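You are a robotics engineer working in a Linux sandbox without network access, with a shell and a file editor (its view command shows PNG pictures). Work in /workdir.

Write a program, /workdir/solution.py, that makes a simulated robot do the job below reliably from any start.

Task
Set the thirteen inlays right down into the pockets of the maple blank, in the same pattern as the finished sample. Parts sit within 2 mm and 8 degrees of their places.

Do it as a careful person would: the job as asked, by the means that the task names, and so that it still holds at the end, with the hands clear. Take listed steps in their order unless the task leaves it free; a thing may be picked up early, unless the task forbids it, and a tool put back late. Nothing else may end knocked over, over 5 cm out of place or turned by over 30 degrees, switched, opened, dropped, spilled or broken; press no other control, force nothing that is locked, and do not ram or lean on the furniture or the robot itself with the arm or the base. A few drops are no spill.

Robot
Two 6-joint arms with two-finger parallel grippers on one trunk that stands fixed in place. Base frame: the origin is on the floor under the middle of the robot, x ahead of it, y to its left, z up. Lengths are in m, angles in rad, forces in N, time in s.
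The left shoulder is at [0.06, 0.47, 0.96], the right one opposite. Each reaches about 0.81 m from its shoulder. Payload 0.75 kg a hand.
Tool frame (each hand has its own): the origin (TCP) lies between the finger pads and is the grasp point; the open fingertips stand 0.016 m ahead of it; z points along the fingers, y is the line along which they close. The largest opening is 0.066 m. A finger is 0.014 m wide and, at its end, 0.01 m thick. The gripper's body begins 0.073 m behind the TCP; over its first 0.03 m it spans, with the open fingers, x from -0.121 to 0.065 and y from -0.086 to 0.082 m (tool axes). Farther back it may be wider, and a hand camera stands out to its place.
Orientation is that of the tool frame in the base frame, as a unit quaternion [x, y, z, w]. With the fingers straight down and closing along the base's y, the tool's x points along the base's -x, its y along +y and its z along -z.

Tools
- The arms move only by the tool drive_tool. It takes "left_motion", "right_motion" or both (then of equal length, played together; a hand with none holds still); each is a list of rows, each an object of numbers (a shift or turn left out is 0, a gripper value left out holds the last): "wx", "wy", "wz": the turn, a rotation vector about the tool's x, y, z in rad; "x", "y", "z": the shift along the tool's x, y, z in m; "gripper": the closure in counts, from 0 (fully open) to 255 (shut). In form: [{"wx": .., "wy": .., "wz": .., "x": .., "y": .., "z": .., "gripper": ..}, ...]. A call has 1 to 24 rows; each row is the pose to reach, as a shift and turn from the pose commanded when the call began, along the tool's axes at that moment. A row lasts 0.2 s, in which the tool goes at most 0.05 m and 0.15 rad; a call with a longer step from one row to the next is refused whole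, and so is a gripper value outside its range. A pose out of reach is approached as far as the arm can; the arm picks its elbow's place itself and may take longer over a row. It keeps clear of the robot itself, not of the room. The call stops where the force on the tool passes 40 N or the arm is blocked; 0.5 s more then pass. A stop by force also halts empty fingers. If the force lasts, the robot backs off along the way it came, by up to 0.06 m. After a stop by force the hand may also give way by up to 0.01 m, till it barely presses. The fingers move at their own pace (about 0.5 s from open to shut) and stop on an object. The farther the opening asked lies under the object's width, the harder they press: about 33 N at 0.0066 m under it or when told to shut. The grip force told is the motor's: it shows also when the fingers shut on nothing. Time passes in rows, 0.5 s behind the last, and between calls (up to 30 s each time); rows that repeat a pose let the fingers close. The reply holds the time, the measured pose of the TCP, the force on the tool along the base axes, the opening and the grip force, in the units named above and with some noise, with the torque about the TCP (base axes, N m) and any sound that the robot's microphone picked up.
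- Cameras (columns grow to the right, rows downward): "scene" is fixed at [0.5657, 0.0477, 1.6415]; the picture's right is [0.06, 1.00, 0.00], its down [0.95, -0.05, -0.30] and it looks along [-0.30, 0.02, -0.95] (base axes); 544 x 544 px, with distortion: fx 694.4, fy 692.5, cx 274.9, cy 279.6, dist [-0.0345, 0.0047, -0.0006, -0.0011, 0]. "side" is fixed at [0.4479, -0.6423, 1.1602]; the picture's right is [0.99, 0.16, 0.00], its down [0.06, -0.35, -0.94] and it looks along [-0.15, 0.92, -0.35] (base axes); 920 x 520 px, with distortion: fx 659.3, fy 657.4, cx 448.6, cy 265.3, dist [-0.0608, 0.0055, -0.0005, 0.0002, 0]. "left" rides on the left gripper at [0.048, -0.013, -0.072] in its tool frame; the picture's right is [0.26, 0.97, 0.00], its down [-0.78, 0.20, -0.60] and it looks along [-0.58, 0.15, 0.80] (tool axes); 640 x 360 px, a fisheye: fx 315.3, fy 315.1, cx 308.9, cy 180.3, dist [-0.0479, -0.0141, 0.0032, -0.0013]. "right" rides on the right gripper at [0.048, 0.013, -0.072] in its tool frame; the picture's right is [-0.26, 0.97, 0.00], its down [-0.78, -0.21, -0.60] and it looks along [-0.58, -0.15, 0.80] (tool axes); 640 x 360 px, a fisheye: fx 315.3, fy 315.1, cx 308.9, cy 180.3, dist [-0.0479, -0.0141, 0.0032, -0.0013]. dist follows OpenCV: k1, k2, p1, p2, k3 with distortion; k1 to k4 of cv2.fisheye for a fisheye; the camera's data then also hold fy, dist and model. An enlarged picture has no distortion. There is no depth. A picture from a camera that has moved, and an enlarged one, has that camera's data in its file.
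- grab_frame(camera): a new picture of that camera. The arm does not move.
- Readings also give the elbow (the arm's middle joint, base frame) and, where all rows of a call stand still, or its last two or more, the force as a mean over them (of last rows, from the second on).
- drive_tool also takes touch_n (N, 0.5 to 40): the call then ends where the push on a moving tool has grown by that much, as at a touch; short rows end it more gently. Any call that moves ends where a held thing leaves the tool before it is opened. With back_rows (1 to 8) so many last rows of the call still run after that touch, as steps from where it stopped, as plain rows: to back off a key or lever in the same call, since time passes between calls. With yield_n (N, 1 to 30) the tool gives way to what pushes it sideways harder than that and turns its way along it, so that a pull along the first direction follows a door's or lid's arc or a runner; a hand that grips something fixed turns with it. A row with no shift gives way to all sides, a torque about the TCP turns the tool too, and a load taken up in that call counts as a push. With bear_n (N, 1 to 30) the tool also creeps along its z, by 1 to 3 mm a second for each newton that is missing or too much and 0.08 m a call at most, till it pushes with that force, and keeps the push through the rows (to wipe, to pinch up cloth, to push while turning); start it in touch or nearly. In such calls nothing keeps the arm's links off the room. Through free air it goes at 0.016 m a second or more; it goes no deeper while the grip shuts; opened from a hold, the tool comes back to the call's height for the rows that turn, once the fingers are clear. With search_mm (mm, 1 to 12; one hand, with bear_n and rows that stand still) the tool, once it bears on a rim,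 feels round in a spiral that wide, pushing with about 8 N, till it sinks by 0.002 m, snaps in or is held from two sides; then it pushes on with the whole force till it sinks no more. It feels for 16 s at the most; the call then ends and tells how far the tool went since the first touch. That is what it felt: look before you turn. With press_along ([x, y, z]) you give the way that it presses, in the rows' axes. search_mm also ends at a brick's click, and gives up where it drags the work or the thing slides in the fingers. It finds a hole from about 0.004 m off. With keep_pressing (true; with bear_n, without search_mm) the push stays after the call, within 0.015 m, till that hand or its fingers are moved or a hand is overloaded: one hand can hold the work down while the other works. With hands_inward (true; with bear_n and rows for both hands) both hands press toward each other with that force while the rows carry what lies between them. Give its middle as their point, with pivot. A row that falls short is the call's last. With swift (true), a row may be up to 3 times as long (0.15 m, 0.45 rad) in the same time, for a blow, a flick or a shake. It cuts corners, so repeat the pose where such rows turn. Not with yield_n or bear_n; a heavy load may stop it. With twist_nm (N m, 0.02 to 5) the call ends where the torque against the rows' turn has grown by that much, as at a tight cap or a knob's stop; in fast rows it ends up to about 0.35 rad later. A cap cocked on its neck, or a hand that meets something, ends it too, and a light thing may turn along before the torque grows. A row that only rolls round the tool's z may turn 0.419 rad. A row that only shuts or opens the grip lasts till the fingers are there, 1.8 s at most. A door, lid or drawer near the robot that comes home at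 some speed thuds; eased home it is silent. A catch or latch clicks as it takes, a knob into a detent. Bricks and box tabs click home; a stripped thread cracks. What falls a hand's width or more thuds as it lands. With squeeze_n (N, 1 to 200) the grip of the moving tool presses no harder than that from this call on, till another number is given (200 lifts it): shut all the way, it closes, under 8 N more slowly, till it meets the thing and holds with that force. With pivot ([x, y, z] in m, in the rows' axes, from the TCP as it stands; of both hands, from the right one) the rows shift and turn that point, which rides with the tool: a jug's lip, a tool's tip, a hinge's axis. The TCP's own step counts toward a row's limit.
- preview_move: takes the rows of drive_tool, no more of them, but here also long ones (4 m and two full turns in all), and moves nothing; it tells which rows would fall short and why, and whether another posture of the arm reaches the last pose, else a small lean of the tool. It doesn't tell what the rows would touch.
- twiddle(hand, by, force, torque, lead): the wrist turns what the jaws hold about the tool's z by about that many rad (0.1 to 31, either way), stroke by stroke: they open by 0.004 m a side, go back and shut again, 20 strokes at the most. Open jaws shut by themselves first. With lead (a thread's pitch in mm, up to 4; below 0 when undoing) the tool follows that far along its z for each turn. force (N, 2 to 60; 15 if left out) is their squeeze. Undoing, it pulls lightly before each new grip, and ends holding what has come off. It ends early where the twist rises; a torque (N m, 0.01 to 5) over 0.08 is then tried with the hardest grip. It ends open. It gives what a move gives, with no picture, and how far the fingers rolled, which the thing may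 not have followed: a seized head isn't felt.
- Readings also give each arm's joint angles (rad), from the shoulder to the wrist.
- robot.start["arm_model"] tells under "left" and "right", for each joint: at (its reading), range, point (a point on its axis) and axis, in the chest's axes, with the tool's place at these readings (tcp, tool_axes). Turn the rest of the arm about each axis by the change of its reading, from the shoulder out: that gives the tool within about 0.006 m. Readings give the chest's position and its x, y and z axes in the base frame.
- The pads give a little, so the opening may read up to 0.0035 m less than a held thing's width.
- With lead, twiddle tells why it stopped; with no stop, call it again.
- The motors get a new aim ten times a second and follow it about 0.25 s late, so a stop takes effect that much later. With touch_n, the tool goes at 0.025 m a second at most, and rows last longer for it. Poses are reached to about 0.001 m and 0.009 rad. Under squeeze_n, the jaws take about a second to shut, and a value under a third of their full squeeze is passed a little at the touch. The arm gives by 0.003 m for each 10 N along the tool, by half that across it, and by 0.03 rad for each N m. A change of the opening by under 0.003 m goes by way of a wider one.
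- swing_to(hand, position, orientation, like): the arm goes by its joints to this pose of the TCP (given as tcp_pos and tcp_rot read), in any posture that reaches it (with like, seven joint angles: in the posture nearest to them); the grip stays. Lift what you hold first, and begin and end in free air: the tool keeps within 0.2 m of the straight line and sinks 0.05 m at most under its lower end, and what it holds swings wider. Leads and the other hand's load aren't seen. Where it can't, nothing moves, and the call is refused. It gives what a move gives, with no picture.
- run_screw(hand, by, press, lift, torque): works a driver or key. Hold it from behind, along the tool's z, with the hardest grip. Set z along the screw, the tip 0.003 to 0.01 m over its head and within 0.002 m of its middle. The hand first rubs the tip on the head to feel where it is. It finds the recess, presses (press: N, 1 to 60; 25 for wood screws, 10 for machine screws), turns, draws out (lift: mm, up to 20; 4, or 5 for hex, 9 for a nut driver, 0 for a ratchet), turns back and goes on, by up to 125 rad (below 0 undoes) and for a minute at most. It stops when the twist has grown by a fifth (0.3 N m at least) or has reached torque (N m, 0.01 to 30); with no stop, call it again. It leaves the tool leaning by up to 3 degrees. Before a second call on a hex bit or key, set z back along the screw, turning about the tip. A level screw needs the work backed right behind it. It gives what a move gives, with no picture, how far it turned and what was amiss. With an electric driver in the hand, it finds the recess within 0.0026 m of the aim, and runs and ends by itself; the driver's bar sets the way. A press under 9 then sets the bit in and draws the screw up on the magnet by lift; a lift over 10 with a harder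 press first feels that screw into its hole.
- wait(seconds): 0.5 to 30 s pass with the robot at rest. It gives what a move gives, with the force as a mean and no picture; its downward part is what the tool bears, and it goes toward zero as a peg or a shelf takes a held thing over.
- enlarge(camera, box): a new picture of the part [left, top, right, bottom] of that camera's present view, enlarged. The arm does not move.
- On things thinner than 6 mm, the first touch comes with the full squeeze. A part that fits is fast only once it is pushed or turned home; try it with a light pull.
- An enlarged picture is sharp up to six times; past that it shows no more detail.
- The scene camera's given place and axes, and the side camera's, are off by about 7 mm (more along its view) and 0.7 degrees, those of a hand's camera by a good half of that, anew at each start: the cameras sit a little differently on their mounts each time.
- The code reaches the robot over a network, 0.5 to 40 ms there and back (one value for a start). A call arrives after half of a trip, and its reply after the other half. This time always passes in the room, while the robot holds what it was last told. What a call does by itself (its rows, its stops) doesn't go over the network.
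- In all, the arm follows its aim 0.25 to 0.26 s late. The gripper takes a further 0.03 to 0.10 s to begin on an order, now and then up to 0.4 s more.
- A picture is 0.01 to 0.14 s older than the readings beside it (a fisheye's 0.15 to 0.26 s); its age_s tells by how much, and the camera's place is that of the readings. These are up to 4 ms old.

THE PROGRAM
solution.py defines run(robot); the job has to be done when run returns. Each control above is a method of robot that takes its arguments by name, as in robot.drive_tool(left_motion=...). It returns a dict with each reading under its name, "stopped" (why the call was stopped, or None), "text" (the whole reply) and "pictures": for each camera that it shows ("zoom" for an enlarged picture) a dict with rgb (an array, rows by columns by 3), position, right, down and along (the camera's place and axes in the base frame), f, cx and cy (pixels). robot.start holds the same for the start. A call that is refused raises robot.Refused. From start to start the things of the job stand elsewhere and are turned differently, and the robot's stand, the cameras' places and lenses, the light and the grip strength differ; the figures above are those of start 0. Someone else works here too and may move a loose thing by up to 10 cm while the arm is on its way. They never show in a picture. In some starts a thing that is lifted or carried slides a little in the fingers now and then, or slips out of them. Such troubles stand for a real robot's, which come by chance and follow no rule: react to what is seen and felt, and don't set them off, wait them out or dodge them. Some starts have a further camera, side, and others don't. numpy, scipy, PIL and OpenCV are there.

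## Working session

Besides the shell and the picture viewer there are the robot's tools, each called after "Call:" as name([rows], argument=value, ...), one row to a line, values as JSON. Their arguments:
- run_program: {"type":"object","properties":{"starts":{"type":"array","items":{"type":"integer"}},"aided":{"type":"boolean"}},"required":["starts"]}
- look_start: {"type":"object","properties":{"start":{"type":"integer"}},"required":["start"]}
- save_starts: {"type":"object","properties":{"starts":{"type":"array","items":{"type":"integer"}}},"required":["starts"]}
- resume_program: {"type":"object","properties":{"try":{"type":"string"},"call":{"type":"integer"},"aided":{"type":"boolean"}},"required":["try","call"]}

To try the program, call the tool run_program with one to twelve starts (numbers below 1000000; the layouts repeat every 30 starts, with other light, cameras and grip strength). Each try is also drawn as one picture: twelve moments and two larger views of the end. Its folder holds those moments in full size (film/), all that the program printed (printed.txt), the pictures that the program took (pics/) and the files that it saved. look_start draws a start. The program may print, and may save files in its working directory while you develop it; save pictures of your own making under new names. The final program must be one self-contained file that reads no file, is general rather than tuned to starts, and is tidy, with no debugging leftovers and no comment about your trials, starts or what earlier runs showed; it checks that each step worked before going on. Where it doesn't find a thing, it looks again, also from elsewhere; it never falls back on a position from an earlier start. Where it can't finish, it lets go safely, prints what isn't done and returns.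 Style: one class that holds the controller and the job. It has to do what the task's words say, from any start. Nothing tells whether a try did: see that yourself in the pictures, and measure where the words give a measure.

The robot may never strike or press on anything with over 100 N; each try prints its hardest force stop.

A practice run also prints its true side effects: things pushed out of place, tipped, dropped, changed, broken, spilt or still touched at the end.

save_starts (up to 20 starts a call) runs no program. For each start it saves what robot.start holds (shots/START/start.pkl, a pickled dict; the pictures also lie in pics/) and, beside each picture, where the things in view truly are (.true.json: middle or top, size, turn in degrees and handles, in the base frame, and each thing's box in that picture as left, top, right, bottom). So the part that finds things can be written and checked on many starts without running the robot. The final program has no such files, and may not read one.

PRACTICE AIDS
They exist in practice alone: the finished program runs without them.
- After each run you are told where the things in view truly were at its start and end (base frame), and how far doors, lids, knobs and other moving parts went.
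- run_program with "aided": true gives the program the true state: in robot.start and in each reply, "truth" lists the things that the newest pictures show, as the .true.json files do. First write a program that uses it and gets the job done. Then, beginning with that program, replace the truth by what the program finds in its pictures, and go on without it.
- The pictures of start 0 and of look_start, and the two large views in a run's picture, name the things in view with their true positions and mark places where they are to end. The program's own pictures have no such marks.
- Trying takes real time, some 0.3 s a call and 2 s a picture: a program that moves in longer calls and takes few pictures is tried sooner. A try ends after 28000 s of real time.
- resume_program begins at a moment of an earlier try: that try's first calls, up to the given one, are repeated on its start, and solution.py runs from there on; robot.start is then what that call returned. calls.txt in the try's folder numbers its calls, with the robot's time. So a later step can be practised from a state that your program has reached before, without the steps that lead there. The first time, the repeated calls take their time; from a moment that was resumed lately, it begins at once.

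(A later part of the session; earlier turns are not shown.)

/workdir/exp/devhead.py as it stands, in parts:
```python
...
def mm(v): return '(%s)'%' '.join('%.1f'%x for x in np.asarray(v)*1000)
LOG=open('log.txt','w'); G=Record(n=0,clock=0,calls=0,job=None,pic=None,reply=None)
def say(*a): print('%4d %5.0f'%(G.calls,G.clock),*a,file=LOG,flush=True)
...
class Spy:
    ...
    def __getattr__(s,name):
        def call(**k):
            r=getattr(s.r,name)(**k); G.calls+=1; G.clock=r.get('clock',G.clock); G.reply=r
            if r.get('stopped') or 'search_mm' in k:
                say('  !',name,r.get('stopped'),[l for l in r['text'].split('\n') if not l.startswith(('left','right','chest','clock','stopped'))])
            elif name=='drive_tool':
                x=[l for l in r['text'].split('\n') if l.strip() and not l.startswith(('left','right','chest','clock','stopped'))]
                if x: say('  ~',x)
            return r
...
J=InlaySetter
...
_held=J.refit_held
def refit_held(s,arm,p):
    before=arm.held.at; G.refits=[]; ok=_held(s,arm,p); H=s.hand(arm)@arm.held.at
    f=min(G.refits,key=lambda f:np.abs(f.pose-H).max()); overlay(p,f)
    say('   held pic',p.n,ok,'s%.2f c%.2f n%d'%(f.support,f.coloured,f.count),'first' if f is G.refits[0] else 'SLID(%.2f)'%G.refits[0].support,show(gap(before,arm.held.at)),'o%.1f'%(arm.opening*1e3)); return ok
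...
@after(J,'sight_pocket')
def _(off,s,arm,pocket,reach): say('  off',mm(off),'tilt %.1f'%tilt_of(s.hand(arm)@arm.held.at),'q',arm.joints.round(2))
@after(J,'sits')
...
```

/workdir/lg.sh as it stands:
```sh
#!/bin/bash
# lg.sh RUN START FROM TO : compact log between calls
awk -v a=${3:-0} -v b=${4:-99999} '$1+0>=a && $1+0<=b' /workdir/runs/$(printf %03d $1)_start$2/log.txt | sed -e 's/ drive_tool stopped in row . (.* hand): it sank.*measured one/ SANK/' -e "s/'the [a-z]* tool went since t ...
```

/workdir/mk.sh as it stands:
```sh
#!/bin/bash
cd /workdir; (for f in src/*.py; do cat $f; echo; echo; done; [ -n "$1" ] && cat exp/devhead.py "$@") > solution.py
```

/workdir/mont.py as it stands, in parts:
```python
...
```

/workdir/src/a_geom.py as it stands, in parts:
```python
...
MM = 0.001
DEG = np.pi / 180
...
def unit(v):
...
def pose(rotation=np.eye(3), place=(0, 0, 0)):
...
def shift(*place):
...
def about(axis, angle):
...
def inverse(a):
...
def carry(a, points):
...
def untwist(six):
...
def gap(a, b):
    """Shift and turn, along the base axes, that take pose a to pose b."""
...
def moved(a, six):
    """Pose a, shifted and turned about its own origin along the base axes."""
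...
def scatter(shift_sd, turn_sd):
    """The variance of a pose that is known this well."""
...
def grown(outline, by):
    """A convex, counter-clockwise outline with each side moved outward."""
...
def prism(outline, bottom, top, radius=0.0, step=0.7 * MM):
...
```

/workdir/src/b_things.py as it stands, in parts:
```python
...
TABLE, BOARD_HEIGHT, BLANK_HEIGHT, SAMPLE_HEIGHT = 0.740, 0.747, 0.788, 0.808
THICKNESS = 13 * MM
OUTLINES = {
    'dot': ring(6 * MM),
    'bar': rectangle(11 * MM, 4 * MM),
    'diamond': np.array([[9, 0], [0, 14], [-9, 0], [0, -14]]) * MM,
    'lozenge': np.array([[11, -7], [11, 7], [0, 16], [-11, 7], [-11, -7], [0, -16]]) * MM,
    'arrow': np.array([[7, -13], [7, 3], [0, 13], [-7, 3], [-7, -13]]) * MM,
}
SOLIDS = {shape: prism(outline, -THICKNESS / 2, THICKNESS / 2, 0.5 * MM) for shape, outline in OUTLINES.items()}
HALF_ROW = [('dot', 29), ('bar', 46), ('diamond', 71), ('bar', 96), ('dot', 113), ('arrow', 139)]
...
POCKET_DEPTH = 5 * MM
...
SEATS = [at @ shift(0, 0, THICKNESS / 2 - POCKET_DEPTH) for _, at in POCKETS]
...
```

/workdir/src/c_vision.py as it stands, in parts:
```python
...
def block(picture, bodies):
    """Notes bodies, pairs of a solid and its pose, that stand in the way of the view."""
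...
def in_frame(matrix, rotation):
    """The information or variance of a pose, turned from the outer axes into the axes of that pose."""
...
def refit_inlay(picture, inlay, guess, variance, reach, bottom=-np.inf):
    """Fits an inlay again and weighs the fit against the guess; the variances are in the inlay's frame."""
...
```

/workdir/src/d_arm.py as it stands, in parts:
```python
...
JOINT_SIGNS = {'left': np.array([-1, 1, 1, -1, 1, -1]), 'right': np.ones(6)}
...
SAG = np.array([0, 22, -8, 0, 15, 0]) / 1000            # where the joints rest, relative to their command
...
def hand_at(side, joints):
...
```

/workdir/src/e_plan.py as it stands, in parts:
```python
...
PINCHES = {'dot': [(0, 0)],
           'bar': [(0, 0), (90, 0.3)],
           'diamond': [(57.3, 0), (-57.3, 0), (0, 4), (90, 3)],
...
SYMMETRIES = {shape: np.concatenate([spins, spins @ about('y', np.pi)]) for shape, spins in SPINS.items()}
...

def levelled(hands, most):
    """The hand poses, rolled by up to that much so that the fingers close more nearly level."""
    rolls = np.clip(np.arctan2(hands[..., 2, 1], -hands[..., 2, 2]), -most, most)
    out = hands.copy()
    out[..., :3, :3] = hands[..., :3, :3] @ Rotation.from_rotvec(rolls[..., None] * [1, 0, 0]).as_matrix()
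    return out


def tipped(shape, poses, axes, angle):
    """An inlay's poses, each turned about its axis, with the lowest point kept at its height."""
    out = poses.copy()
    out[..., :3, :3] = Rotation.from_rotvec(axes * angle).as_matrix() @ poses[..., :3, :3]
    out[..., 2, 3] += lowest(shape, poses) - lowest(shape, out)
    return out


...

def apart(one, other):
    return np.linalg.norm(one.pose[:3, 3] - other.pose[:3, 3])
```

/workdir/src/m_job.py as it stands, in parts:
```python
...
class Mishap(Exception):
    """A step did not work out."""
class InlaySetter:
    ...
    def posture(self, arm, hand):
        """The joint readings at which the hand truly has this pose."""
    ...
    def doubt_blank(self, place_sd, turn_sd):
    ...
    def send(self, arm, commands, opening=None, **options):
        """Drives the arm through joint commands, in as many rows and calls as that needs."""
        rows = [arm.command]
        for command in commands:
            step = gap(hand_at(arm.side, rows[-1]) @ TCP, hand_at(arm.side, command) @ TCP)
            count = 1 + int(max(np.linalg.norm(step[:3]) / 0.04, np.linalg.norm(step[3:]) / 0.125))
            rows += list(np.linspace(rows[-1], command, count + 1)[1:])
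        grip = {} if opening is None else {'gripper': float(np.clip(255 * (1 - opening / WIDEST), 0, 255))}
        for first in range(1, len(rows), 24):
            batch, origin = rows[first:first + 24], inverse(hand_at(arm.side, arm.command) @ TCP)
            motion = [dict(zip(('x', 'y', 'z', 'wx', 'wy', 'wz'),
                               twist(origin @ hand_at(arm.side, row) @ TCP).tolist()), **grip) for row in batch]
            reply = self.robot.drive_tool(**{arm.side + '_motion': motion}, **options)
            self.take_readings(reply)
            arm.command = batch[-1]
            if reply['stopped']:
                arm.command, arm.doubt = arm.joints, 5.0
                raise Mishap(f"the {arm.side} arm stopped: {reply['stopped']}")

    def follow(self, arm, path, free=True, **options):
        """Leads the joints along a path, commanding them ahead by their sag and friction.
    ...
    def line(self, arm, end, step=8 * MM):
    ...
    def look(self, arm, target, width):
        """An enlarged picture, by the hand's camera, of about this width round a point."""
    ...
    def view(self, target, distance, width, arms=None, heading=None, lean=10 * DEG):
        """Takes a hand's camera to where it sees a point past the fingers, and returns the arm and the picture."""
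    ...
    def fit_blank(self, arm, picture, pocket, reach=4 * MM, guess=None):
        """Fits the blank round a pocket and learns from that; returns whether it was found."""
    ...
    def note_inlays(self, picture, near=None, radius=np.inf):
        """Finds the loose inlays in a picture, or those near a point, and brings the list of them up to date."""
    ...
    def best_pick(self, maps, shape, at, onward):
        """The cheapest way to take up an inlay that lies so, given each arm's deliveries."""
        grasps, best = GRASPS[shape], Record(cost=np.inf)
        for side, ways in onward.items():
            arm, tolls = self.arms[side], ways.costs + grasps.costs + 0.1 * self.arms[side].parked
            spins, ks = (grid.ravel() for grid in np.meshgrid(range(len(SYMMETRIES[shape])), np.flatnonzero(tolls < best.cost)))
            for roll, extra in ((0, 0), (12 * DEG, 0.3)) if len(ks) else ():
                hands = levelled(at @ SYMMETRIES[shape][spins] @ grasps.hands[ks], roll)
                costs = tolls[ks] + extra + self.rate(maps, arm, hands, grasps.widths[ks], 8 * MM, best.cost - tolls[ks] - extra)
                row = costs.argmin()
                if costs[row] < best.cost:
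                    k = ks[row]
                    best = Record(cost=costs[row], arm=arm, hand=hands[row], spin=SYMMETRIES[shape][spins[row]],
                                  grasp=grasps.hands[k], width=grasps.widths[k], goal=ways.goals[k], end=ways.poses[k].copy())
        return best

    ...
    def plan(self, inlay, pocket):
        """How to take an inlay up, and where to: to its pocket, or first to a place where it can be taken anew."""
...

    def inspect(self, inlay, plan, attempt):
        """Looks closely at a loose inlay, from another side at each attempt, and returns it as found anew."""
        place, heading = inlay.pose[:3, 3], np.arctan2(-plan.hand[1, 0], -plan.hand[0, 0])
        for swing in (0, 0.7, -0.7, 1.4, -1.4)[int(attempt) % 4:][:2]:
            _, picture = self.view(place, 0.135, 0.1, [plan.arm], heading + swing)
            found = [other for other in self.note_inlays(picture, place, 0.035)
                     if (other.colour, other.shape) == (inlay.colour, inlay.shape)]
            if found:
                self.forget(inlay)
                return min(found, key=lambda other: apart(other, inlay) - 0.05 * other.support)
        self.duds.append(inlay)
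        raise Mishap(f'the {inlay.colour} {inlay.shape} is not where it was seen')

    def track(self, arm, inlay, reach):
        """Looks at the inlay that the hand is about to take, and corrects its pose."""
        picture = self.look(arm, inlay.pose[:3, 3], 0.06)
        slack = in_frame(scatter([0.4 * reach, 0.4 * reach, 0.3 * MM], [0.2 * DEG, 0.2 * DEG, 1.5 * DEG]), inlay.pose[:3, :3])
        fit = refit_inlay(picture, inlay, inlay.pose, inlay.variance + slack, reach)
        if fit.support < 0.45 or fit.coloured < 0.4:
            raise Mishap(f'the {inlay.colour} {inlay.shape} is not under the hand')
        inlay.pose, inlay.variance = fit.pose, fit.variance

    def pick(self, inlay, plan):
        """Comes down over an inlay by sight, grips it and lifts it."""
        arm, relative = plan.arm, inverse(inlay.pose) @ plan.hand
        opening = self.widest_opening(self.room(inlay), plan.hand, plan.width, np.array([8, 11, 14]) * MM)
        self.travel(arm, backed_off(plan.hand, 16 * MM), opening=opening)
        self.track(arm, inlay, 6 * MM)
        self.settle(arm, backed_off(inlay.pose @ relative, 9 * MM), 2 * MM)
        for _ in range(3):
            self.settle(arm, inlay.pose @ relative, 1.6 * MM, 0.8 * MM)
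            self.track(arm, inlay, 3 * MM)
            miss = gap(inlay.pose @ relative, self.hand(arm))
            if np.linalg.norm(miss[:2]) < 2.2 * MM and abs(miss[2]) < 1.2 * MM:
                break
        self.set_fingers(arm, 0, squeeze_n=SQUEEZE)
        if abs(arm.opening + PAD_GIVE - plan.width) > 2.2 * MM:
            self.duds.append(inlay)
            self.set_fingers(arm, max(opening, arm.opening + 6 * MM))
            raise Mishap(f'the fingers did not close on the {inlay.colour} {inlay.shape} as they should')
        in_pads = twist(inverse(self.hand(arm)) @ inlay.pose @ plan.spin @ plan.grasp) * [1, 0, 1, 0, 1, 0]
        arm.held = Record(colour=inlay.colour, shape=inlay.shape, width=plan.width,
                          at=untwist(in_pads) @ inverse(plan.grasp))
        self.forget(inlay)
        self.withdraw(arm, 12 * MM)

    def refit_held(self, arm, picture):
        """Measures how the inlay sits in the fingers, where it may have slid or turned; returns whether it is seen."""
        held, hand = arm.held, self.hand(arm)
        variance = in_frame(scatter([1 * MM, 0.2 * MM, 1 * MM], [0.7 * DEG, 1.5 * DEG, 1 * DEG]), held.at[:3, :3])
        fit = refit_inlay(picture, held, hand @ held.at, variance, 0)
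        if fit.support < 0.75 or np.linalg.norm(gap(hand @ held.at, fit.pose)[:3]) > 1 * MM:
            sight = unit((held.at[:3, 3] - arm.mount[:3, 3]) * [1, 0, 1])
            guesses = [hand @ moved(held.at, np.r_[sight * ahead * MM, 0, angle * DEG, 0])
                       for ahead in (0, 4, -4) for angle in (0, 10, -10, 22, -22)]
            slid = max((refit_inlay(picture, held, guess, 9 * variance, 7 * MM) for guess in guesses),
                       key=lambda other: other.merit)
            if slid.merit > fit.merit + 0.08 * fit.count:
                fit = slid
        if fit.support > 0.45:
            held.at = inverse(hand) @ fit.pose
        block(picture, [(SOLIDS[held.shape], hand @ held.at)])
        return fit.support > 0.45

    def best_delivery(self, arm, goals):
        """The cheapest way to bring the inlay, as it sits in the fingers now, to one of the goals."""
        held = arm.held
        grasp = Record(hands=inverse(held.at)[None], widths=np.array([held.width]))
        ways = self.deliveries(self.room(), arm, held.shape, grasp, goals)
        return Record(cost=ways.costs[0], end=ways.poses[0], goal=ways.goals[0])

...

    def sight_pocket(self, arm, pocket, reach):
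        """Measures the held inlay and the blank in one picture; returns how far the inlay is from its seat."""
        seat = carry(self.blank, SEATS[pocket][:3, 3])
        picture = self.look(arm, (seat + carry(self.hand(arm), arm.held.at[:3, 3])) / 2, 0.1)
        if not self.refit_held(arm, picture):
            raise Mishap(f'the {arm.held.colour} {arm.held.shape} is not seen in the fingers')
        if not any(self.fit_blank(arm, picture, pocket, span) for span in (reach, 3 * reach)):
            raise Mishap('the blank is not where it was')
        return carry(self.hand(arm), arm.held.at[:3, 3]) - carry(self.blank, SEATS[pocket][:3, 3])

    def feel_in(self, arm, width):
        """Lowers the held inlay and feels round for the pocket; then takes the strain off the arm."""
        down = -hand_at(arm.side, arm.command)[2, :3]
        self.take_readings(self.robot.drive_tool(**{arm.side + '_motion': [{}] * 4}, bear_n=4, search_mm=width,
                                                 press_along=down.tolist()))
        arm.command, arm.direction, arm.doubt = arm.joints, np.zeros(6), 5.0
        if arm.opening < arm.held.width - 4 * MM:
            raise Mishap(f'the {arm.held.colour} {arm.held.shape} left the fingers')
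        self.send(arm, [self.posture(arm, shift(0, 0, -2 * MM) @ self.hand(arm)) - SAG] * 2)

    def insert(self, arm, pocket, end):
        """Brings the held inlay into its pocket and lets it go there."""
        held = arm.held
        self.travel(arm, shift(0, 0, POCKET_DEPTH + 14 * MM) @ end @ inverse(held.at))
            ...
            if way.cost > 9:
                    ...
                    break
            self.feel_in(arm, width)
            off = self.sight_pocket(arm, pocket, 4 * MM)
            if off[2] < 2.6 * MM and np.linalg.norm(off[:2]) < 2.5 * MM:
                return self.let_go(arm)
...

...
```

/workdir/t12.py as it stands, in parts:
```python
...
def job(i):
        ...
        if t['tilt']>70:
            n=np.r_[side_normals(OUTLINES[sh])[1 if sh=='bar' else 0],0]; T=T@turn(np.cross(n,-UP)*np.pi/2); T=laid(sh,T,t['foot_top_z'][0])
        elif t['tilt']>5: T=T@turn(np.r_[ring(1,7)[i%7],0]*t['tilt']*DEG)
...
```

```bash
cd /workdir && cat > ed.py <<'EOF'
def edit(path,*pairs):
    s=open('/workdir/'+path).read()
    for a,b in zip(pairs[::2],pairs[1::2]):
        if isinstance(a,tuple):
            i=s.index(a[0]); k=s.index(a[1],i+1) if a[1] else len(s); s=s[:i]+b+s[k:]
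        else:
            assert s.count(a)==1,(s.count(a),a); s=s.replace(a,b)
    open('/workdir/'+path,'w').write(s)
EOF
python3 - <<'EOF'
from ed import edit
edit('src/e_plan.py',('def levelled(','def tipped('),'',
"'bar': [(0, 0), (90, 0.3)],","'bar': [(0, 0), (90, 0.3), (66, 3), (-66, 3)],",
'def apart(one, other):','''def unlike(shape, a, b):
    """The angle between two attitudes of an inlay, its symmetries aside."""
    traces = np.trace((inverse(a) @ b @ SYMMETRIES[shape])[:, :3, :3], axis1=1, axis2=2)
    return np.arccos(np.clip((traces.max() - 1) / 2, -1, 1))


def apart(one, other):''')
edit('t12.py',"t['foot_top_z'][0])","TABLE if t['centre'][2]<.7505 else BOARD_HEIGHT)")
edit('src/b_things.py',"SOLIDS = {shape: prism(outline, -THICKNESS / 2, THICKNESS / 2, 0.5 * MM) for shape, outline in OUTLINES.items()}",
"""SOLIDS = {shape: prism(outline, -THICKNESS / 2, THICKNESS / 2, 0.4 * MM) if shape == 'dot' else
          prism(grown(outline, -0.1 * MM), -THICKNESS / 2, THICKNESS / 2, 0.85 * MM) for shape, outline in OUTLINES.items()}""")
edit('src/m_job.py',"""            for roll, extra in ((0, 0), (12 * DEG, 0.3)) if len(ks) else ():
                hands = levelled(at @ SYMMETRIES[shape][spins] @ grasps.hands[ks], roll)
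""","""            for roll in np.array([0, 12, -12, 22, -22]) * DEG if len(ks) else ():
                hands, extra = at @ SYMMETRIES[shape][spins] @ grasps.hands[ks] @ about('x', roll), 18 * roll ** 2
""",
('    def inspect(','    def pick('),'''    def inspect(self, inlay, plan, attempt):
        """Looks closely at a loose inlay, from several sides till two sightings agree, and returns it as found anew."""
        heading, sightings = np.arctan2(-plan.hand[1, 0], -plan.hand[0, 0]), [inlay]
        for count, swing in enumerate(np.roll([0, 0.8, -0.8, 1.5, -1.5], -int(attempt))[:4]):
            place = sightings[-1].pose[:3, 3]
            _, picture = self.view(place, 0.135, 0.1, [plan.arm], heading + swing)
            found = [other for other in self.note_inlays(picture, place, 0.035)
                     if (other.colour, other.shape) == (inlay.colour, inlay.shape)]
            if found:
                sightings.append(min(found, key=lambda other: apart(other, inlay) - 0.05 * other.support))
                if any(unlike(inlay.shape, old.pose, sightings[-1].pose) < 12 * DEG for old in sightings[:-1]):
                    sightings[1:] = sightings[-1:]
                    break
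            elif count and len(sightings) == 1:
                self.duds.append(inlay)
                raise Mishap(f'the {inlay.colour} {inlay.shape} is not where it was seen')
        best = max(sightings[1:], key=lambda other: other.merit / other.count)
        self.loose = [best] + [other for other in self.loose if other is not inlay and apart(other, best) > 12 * MM]
        return best

    def track(self, arm, inlay, reach):
        """Looks at the inlay that the hand is about to take, and corrects its pose."""
        picture = self.look(arm, inlay.pose[:3, 3], 0.06)
        slack = in_frame(scatter([0.4 * reach, 0.4 * reach, 0], [0, 0, 1.5 * DEG]), inlay.pose[:3, :3])
        fit = refit_inlay(picture, inlay, inlay.pose, inlay.variance + slack, reach)
        if fit.support < 0.5:
            raise Mishap(f'the {inlay.colour} {inlay.shape} is not under the hand')
        inlay.pose, inlay.variance = fit.pose, fit.variance

''',
"""        arm.held = Record(colour=inlay.colour, shape=inlay.shape, width=plan.width,
                          at=untwist(in_pads) @ inverse(plan.grasp))
""","""        at = untwist(in_pads) @ inverse(plan.grasp)
        arm.held = Record(colour=inlay.colour, shape=inlay.shape, width=plan.width, at=at, gripped=at)
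""",
('    def refit_held(','    def best_delivery('),'''    def refit_held(self, arm, picture):
        """Measures how the inlay sits in the fingers, where it may have slid or turned; returns whether it is seen."""
        held, hand = arm.held, self.hand(arm)
        variance = in_frame(scatter([1 * MM, 0.2 * MM, 1 * MM], [0.7 * DEG, 1.5 * DEG, 1.5 * DEG]), held.gripped[:3, :3])
        fit = refit_inlay(picture, held, hand @ held.gripped, variance, 0)
        if fit.support < 0.7 or np.linalg.norm(gap(hand @ held.gripped, fit.pose)[:3]) > 1.2 * MM:
            sight = unit((held.at[:3, 3] - arm.mount[:3, 3]) * [1, 0, 1])
            guesses = [hand @ moved(held.gripped, np.r_[sight * ahead * MM, 0, angle * DEG, 0])
                       for ahead in (0, 4, -4) for angle in (0, 10, -10, 22, -22)]
            slid = max((refit_inlay(picture, held, guess, 9 * variance, 7 * MM) for guess in guesses),
                       key=lambda other: other.merit)
            if slid.merit > fit.merit + 0.12 * fit.count and slid.support > 0.6:
                fit, held.gripped = slid, inverse(hand) @ slid.pose
        if fit.support > 0.45:
            held.at = inverse(hand) @ fit.pose
        return fit.support > 0.45

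''',
('    def sight_pocket(','    def feel_in('),'''    def off_seat(self, arm, pocket):
        return carry(self.hand(arm), arm.held.at[:3, 3]) - carry(self.blank, SEATS[pocket][:3, 3])

    def sight_pocket(self, arm, pocket, reach, clear=True):
        """Measures the blank and, if it is clear of that, the held inlay; returns how far it is from its seat."""
        held = arm.held
        picture = self.look(arm, carry(self.hand(arm), held.at[:3, 3]) - self.off_seat(arm, pocket) / 2, 0.1)
        if clear and not self.refit_held(arm, picture):
            raise Mishap(f'the {held.colour} {held.shape} is not seen in the fingers')
        block(picture, [(SOLIDS[held.shape], self.hand(arm) @ held.at)])
        if not any(self.fit_blank(arm, picture, pocket, span) for span in (reach, 3 * reach)):
            raise Mishap('the blank is not where it was')
        return self.off_seat(arm, pocket)

''',
"""            self.feel_in(arm, width)
            off = self.sight_pocket(arm, pocket, 4 * MM)
""","""            self.follow(arm, self.line(arm, shift(0, 0, -POCKET_DEPTH - 5 * MM) @ hover, 2 * MM), free=False)
            if self.off_seat(arm, pocket)[2] > 2 * MM:
                self.feel_in(arm, width)
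            self.send(arm, [self.posture(arm, shift(0, 0, -2 * MM) @ self.hand(arm)) - SAG] * 2)
            arm.direction = np.zeros(6)
            off = self.sight_pocket(arm, pocket, 4 * MM, clear=False)
""",
"""        self.send(arm, [self.posture(arm, shift(0, 0, -2 * MM) @ self.hand(arm)) - SAG] * 2)

""","\n",
"        arm.command, arm.direction, arm.doubt = arm.joints, np.zeros(6), 5.0\n","        arm.command, arm.doubt = arm.joints, 5.0\n        self.doubt_blank(1.5 * MM, 0.5 * DEG)\n",
)
edit('exp/devhead.py',"def _(off,s,arm,pocket,reach):","def _(off,s,arm,pocket,reach,clear=True):",
"            if r.get('stopped') or 'search_mm' in k:","""            for side,arm in G.job.arms.items() if G.job else ():
                if side+'_joint angles' in r and (side+'_motion' in k or k.get('camera')==side or k.get('hand')==side):
                    import sys; fr=sys._getframe(1); names=[]
                    while fr and len(names)<4:
                        if fr.f_code.co_name not in ('new','send','follow','<genexpr>'): names.append(fr.f_code.co_name)
                        fr=fr.f_back
                    q=np.array(r[side+'_joint angles'])[[0,1,3,4,5,6]]*JOINT_SIGNS[side]
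                    pickle.dump(dict(n=G.calls,t=G.clock,name=name,who=names,side=side,q=q,F=r[side+'_ft_force'],T=r[side+'_ft_torque'],o=r[side+'_opening'],rows=k.get(side+'_motion'),cmd0=arm.command,hand=moved(hand_at(side,q+G.job.state[arm.zeros]),G.job.state[arm.flex]),stopped=r.get('stopped')),CALLS); CALLS.flush()
            if r.get('stopped') or 'search_mm' in k:""",
"LOG=open('log.txt','w');","CALLS=open('calls.pkl','wb'); LOG=open('log.txt','w');")
EOF
./lg.sh 14 17 205 232 | grep -v "found pic"; ./lg.sh 14 17 345 360 | grep -v "found pic";./lg.sh 14 17 462 520 | grep -v "found pic"
```

```text
 209 430 held pic 62 True s0.73 c1.00 n33 first [-0.3 -0.0 0.1 |0.1 -0.5 0.1] o10.9
 209 430 blank pic 62 1 True s0.85 n168 [-0.0 -0.4 -0.9 |0.5 -0.1 -0.0]
 209 430 off (-0.1 -0.3 7.4) tilt 1.0
 210 449 ! drive_tool None [[-0.0041, -0.0036, -0.0016]']
 212 450 held pic 63 True s0.76 c1.00 n33 first [-0.4 -0.0 0.3 |0.1 -0.0 0.1] o10.9
 212 450 blank pic 63 1 True s0.84 n180 [-1.3 -0.6 1.1 |0.4 0.4 -0.5]
 212 450 off (-0.9 -2.7 -0.3) tilt 1.5
 214 451 held pic 64 True s0.74 c1.00 n34 first [-0.1 -0.0 0.2 |0.1 -0.1 0.1] o10.9
 214 451 blank pic 64 1 True s0.81 n88 [-0.5 -0.6 2.5 |1.2 0.1 -0.2]
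 214 451 off (-12.8 14.9 11.5) tilt 1.7
 218 458 held pic 65 True s0.76 c1.00 n33 first [-0.2 -0.0 0.2 |0.0 -0.3 0.1] o10.9
 218 458 blank pic 65 1 True s0.75 n171 [-1.7 -0.2 -2.2 |0.9 0.6 -0.2]
 218 458 off (0.7 0.1 9.3) tilt 0.7
 219 476 ! drive_tool None [[-0.0035, -0.0038, -0.0013]']
 221 477 held pic 66 True s0.81 c1.00 n32 first [0.0 -0.0 0.1 |0.0 0.0 0.1] o10.9
 221 477 blank pic 66 1 True s0.72 n172 [-0.2 0.8 0.7 |-1.6 1.3 -0.0]
 221 477 off (-1.1 -2.1 -0.7) tilt 1.6
 222 478 fingers 20.0 -> 20.4 hand (492.1 -172.5 794.8)
 225 480 blank pic 67 1 True s0.76 n208 [-0.6 -0.2 2.6 |-1.0 -0.1 -0.1]
 225 480 NOT SITTING 1 pic 67 s0.73 c0.00 n17 [-0.2 0.2 -1.9 |-1.4 -1.8 0.0]
 228 490 blank pic 68 1 True s0.59 n225 [-2.6 -0.6 -0.9 |0.1 -0.2 -0.5]
 228 490 NOT SITTING 1 pic 68 s0.02 c0.03 n26 [0.0 -0.0 0.3 |0.1 0.1 -0.0]
 228 490 MISHAP the black dot does not sit in its pocket
 346 712 held pic 97 True s0.84 c0.12 n75 first [-0.1 0.0 0.3 |-0.1 0.1 -0.1] o12.9
 346 712 blank pic 97 0 True s0.54 n82 [-1.8 -0.8 -2.1 |-0.9 1.7 0.1]
 346 712 off (1.5 0.7 19.5) tilt 0.7
 348 715 held pic 98 True s0.82 c0.15 n79 first [0.0 0.0 0.2 |-0.1 -0.2 -0.0] o12.9
 348 715 blank pic 98 0 True s0.53 n81 [0.8 0.6 1.9 |-0.6 0.4 0.2]
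 348 715 off (0.2 0.3 6.0) tilt 0.2
 349 732 ! drive_tool None [[0.0003, -0.0015, -0.0019]']
 351 734 held pic 99 True s0.90 c0.12 n80 first [0.2 -0.0 0.1 |-0.1 -0.1 0.3] o12.9
 351 734 blank pic 99 0 True s0.51 n81 [-0.4 -0.6 0.5 |-0.8 0.3 0.1]
 351 734 off (-0.1 -1.4 0.7) tilt 0.9
 352 735 fingers 22.0 -> 22.3 hand (493.1 -207.1 793.3)
 355 737 blank pic 100 0 True s0.52 n122 [0.5 -0.6 1.5 |1.9 -1.1 -0.3]
 355 737 NOT SITTING 0 pic 100 s0.81 c0.65 n56 [-0.1 -0.2 -1.9 |1.5 -0.5 0.1]
 358 746 blank pic 101 0 False s0.45 n124 
 358 746 blank pic 101 0 False s0.31 n126 
 358 746 MISHAP the blank is not where it was
 464 952 held pic 127 True s0.86 c0.94 n65 first [-0.6 0.1 0.8 |0.2 0.2 -0.1] o12.6
 464 952 blank pic 127 0 True s0.59 n79 [0.2 -0.9 -1.4 |-0.5 -1.0 -0.1]
 464 952 off (-0.5 -0.7 18.7) tilt 0.2
 470 960 held pic 128 True s0.81 c0.97 n68 first [-0.3 -0.0 0.5 |0.2 -0.1 -0.1] o12.6
 470 960 blank pic 128 0 True s0.55 n91 [0.5 0.0 0.3 |-0.1 -1.2 -0.1]
 470 960 off (0.0 0.6 8.4) tilt 0.2
 471 968 ! SANK [[0.0, -0.0015, -0.0052]']
 473 968 held pic 129 True s0.80 c0.99 n76 first [-0.4 0.1 0.8 |0.1 0.2 0.5] o12.6
 473 968 blank pic 129 0 False s0.49 n73 
 473 968 blank pic 129 0 False s0.42 n74 
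 473 968 MISHAP the blank is not where it was
 477 980 held pic 130 True s0.83 c1.00 n72 first [-0.4 0.0 0.5 |0.2 -0.2 -0.1] o12.6
 480 985 fingers 22.0 -> 21.9 hand (387.9 -1.3 756.4)
 492 990 overview pic 131
 492 990 plan 1 black dot (480.0 -184.2 794.0) t90 y135 s0.85 cost 1.9 right w12 slant 54>36 roll -5 seat
 495 1001 plan 1 black dot (480.8 -183.8 794.0) t90 y136 s0.84 cost 1.8 right w12 slant 54>36 roll -5 seat
 498 1011 track pic 133 s0.87 c1.00 n57 [-0.1 0.1 0.0 |-0.0 0.0 -0.0] z 794.0
 501 1014 track pic 134 s0.86 c1.00 n57 [-0.2 -0.3 -0.0 |-0.0 0.0 -0.1] z 794.0
 502 1016 fingers 0.0 -> 0.3 hand (480.1 -182.2 796.8)
 503 1016 fingers 26.0 -> 25.7 hand (478.0 -179.1 796.9)
 503 1016 MISHAP the fingers did not close on the black dot as they should
 515 1023 overview pic 135
 515 1023 plan 0 red arrow (389.5 -2.2 753.5) t0 y20 s0.97 cost 0.1 right w14 slant 0>0 roll 0 seat
 518 1034 plan 0 red arrow (388.1 -0.9 753.5) t0 y20 s0.94 cost 0.0 right w14 slant 0>0 roll 0 seat
 520 1037 track pic 137 s0.91 c1.00 n101 [-0.2 -0.3 -0.1 |0.0 -0.0 0.0] z 753.4
```

```bash
cd /workdir && python3 v.py 14 17 66 67 97 100 101 129 133 134; ./mk.sh exp/none.py
```

```text
(no output)
```

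View /tmp/m.png

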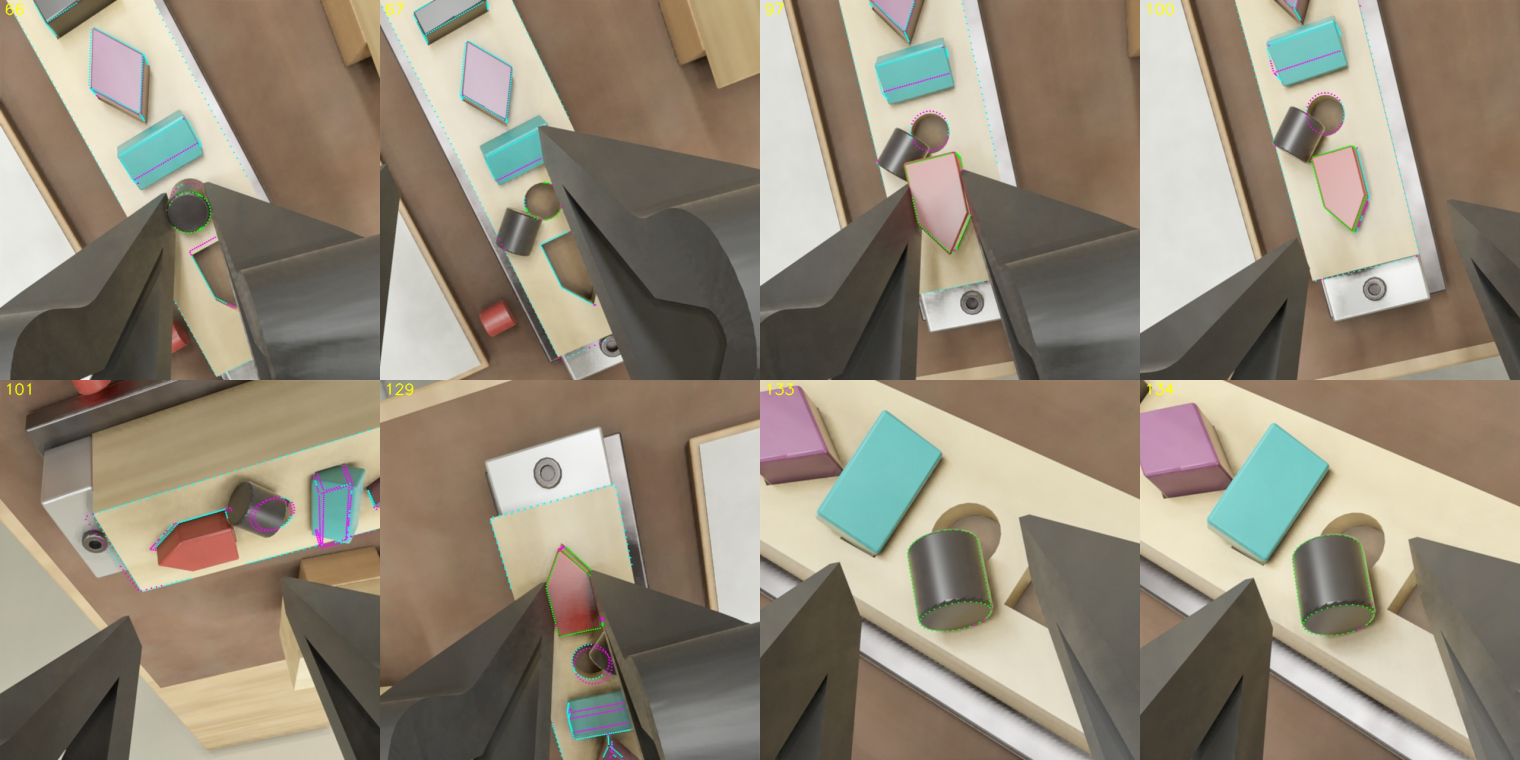

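```bash
cd /workdir && cat > exp/lim.py <<'EOF'
_open=J.open_pockets
J.open_pockets=lambda s: _open(s) if len(s.done)+s.failures.sum()<7 else []
EOF
./mk.sh exp/lim.py
```

```text
(no output)
```

Call:
run_program(starts=[1,17,12])

```text
start 1: the program ran to its end; ended at 478 s after 245 calls; force stops 0; side effects: none; picture: runs/015_start1/film.png
truly, at the start (base frame, m): red arrow inlay middle [0.473, 0.113, 0.753], turned -101.0 degrees; black dot inlay middle [0.428, 0.087, 0.753], turned 86.0 degrees; teal bar inlay middle [0.477, -0.066, 0.753], turned -95.0 degrees; purple diamond inlay middle [0.428, -0.069, 0.753], turned 100.0 degrees; black bar inlay middle [0.381, 0.236, 0.746], turned 95.0 degrees; red dot inlay middle [0.473, 0.061, 0.753], turned 91.0 degrees; teal lozenge inlay middle [0.381, 0.008, 0.746], turned 118.0 degrees; red dot inlay middle [0.49, -0.14, 0.753], turned -156.0 degrees; black bar inlay middle [0.392, -0.106, 0.746], turned 171.0 degrees; purple diamond inlay middle [0.428, 0.139, 0.753], turned 96.0 degrees; teal bar inlay middle [0.473, 0.009, 0.753], turned -10.0 degrees; black dot inlay middle [0.428, -0.017, 0.753], turned 87.0 degrees; red arrow inlay middle [0.467, 0.206, 0.753], turned -162.0 degrees; green cue tip middle [0.412, 0.319, 0.761], turned -90.0 degrees; orange tip clamp middle [0.51, 0.319, 0.773], turned -90.0 degrees; white ferrule middle [0.46, 0.319, 0.759], turned -90.0 degrees
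truly, at the end (base frame, m): red arrow inlay middle [0.473, 0.113, 0.753], turned -101.0 degrees; black dot inlay middle [0.428, 0.087, 0.753], turned 86.0 degrees; teal bar inlay middle [0.544, -0.064, 0.789], turned -92.0 degrees; purple diamond inlay middle [0.545, -0.039, 0.789], turned 88.0 degrees; black bar inlay middle [0.548, 0.078, 0.789], turned -92.0 degrees; red dot inlay middle [0.473, 0.061, 0.753], turned 91.0 degrees; teal lozenge inlay middle [0.381, 0.008, 0.746], turned 118.0 degrees; red dot inlay middle [0.49, -0.14, 0.753], turned -156.0 degrees; black bar inlay middle [0.545, -0.014, 0.789], turned 88.0 degrees; purple diamond inlay middle [0.549, 0.103, 0.789], turned 88.0 degrees; teal bar inlay middle [0.55, 0.128, 0.789], turned 88.0 degrees; black dot inlay middle [0.543, -0.081, 0.789], turned 72.0 degrees; red arrow inlay middle [0.467, 0.206, 0.753], turned -162.0 degrees; blue cue tip middle [0.412, 0.373, 0.761], turned -90.0 degrees; black cue tip middle [0.412, 0.427, 0.761], turned -90.0 degrees; green cue tip middle [0.412, 0.319, 0.761], turned -90.0 degrees
7 inlays are set.

start 17: the program ran to its end; ended at 443 s after 222 calls; force stops 0; side effects: none; picture: runs/015_start17/film.png
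truly, at the start (base frame, m): red arrow inlay middle [0.423, 0.013, 0.753], turned -101.0 degrees; black dot inlay middle [0.378, -0.013, 0.753], turned 86.0 degrees; teal bar inlay middle [0.424, -0.163, 0.753], turned -120.0 degrees; purple diamond inlay middle [0.319, -0.08, 0.746], turned -4.0 degrees; black bar inlay middle [0.316, 0.091, 0.746], turned 133.0 degrees; red dot inlay middle [0.423, -0.039, 0.753], turned 91.0 degrees; teal lozenge inlay middle [0.333, -0.034, 0.746], turned 126.0 degrees; red dot inlay middle [0.456, -0.226, 0.746], turned 92.0 degrees; black bar inlay middle [0.33, -0.221, 0.746], turned 122.0 degrees; purple diamond inlay middle [0.326, 0.016, 0.746], turned 82.0 degrees; teal bar inlay middle [0.423, -0.091, 0.753], turned -10.0 degrees; black dot inlay middle [0.378, -0.117, 0.753], turned 87.0 degrees; red arrow inlay middle [0.404, 0.097, 0.753], turned -89.0 degrees; felt-topped inlay board middle [0.401, -0.065, 0.743], turned -90.0 degrees; pocketed maple blank middle [0.503, -0.065, 0.764], turned -90.0 degrees; green cue tip middle [0.362, 0.219, 0.761], turned -90.0 degrees
truly, at the end (base frame, m): red arrow inlay middle [0.423, 0.013, 0.753], turned -101.0 degrees; black dot inlay middle [0.378, -0.013, 0.753], turned 86.0 degrees; teal bar inlay middle [0.502, -0.163, 0.789], turned -90.0 degrees; purple diamond inlay middle [0.502, -0.137, 0.789], turned 90.0 degrees; black bar inlay middle [0.502, -0.02, 0.789], turned 90.0 degrees; red dot inlay middle [0.423, -0.039, 0.753], turned 91.0 degrees; teal lozenge inlay middle [0.333, -0.034, 0.746], turned 126.0 degrees; red dot inlay middle [0.456, -0.226, 0.746], turned 92.0 degrees; black bar inlay middle [0.502, -0.112, 0.789], turned 90.0 degrees; purple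 diamond inlay middle [0.502, 0.005, 0.789], turned 90.0 degrees; teal bar inlay middle [0.502, 0.03, 0.789], turned 90.0 degrees; black dot inlay middle [0.502, -0.18, 0.789], turned -105.0 degrees; red arrow inlay middle [0.404, 0.097, 0.753], turned -89.0 degrees; brown cue tip middle [0.362, 0.381, 0.761], turned -90.0 degrees; black cue tip middle [0.362, 0.327, 0.761], turned -90.0 degrees; white ferrule middle [0.41, 0.381, 0.759], turned -90.0 degrees
7 inlays are set.

start 12: the program ran to its end; ended at 547 s after 284 calls; force stops 0; side effects: none; picture: runs/015_start12/film.png
truly, at the start (base frame, m): red arrow inlay middle [0.473, 0.113, 0.753], turned -101.0 degrees; black dot inlay middle [0.443, 0.089, 0.753], turned 148.0 degrees; teal bar inlay middle [0.473, -0.043, 0.753], turned 3.0 degrees; purple diamond inlay middle [0.428, -0.069, 0.753], turned 100.0 degrees; black bar inlay middle [0.438, 0.2, 0.753], turned 122.0 degrees; red dot inlay middle [0.473, 0.061, 0.753], turned 91.0 degrees; teal lozenge inlay middle [0.378, 0.068, 0.746], turned 148.0 degrees; red dot inlay middle [0.387, -0.03, 0.746], turned 106.0 degrees; black bar inlay middle [0.36, -0.143, 0.746], turned -141.0 degrees; purple diamond inlay middle [0.428, 0.139, 0.753], turned 96.0 degrees; teal bar inlay middle [0.473, 0.009, 0.753], turned -10.0 degrees; black dot inlay middle [0.42, -0.01, 0.753], turned -96.0 degrees; red arrow inlay middle [0.488, 0.236, 0.746], turned 29.0 degrees; green cue tip middle [0.412, 0.319, 0.761], turned -90.0 degrees; white ferrule middle [0.46, 0.319, 0.759], turned -90.0 degrees; orange tip clamp middle [0.51, 0.319, 0.773], turned -90.0 degrees
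truly, at the end (base frame, m): red arrow inlay middle [0.473, 0.113, 0.753], turned -101.0 degrees; black dot inlay middle [0.443, 0.089, 0.753], turned 148.0 degrees; teal bar inlay middle [0.546, -0.065, 0.789], turned -91.0 degrees; purple diamond inlay middle [0.546, -0.04, 0.789], turned 89.0 degrees; black bar inlay middle [0.548, 0.077, 0.789], turned -92.0 degrees; red dot inlay middle [0.473, 0.061, 0.753], turned 91.0 degrees; teal lozenge inlay middle [0.378, 0.068, 0.746], turned 148.0 degrees; red dot inlay middle [0.387, -0.03, 0.746], turned 106.0 degrees; black bar inlay middle [0.36, -0.143, 0.746], turned -141.0 degrees; purple diamond inlay middle [0.549, 0.102, 0.789], turned 89.0 degrees; teal bar inlay middle [0.461, -0.01, 0.753], turned -9.0 degrees; black dot inlay middle [0.42, -0.01, 0.753], turned -96.0 degrees; red arrow inlay middle [0.488, 0.236, 0.746], turned 29.0 degrees; blue cue tip middle [0.412, 0.373, 0.761], turned -90.0 degrees; black cue tip middle [0.412, 0.427, 0.761], turned -90.0 degrees; green cue tip middle [0.412, 0.319, 0.761], turned -90.0 degrees
M144 the blank is not where it was
M200 the teal bar sits badly in the fingers
M275 the black dot is not where it was seen
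4 inlays are set.
```

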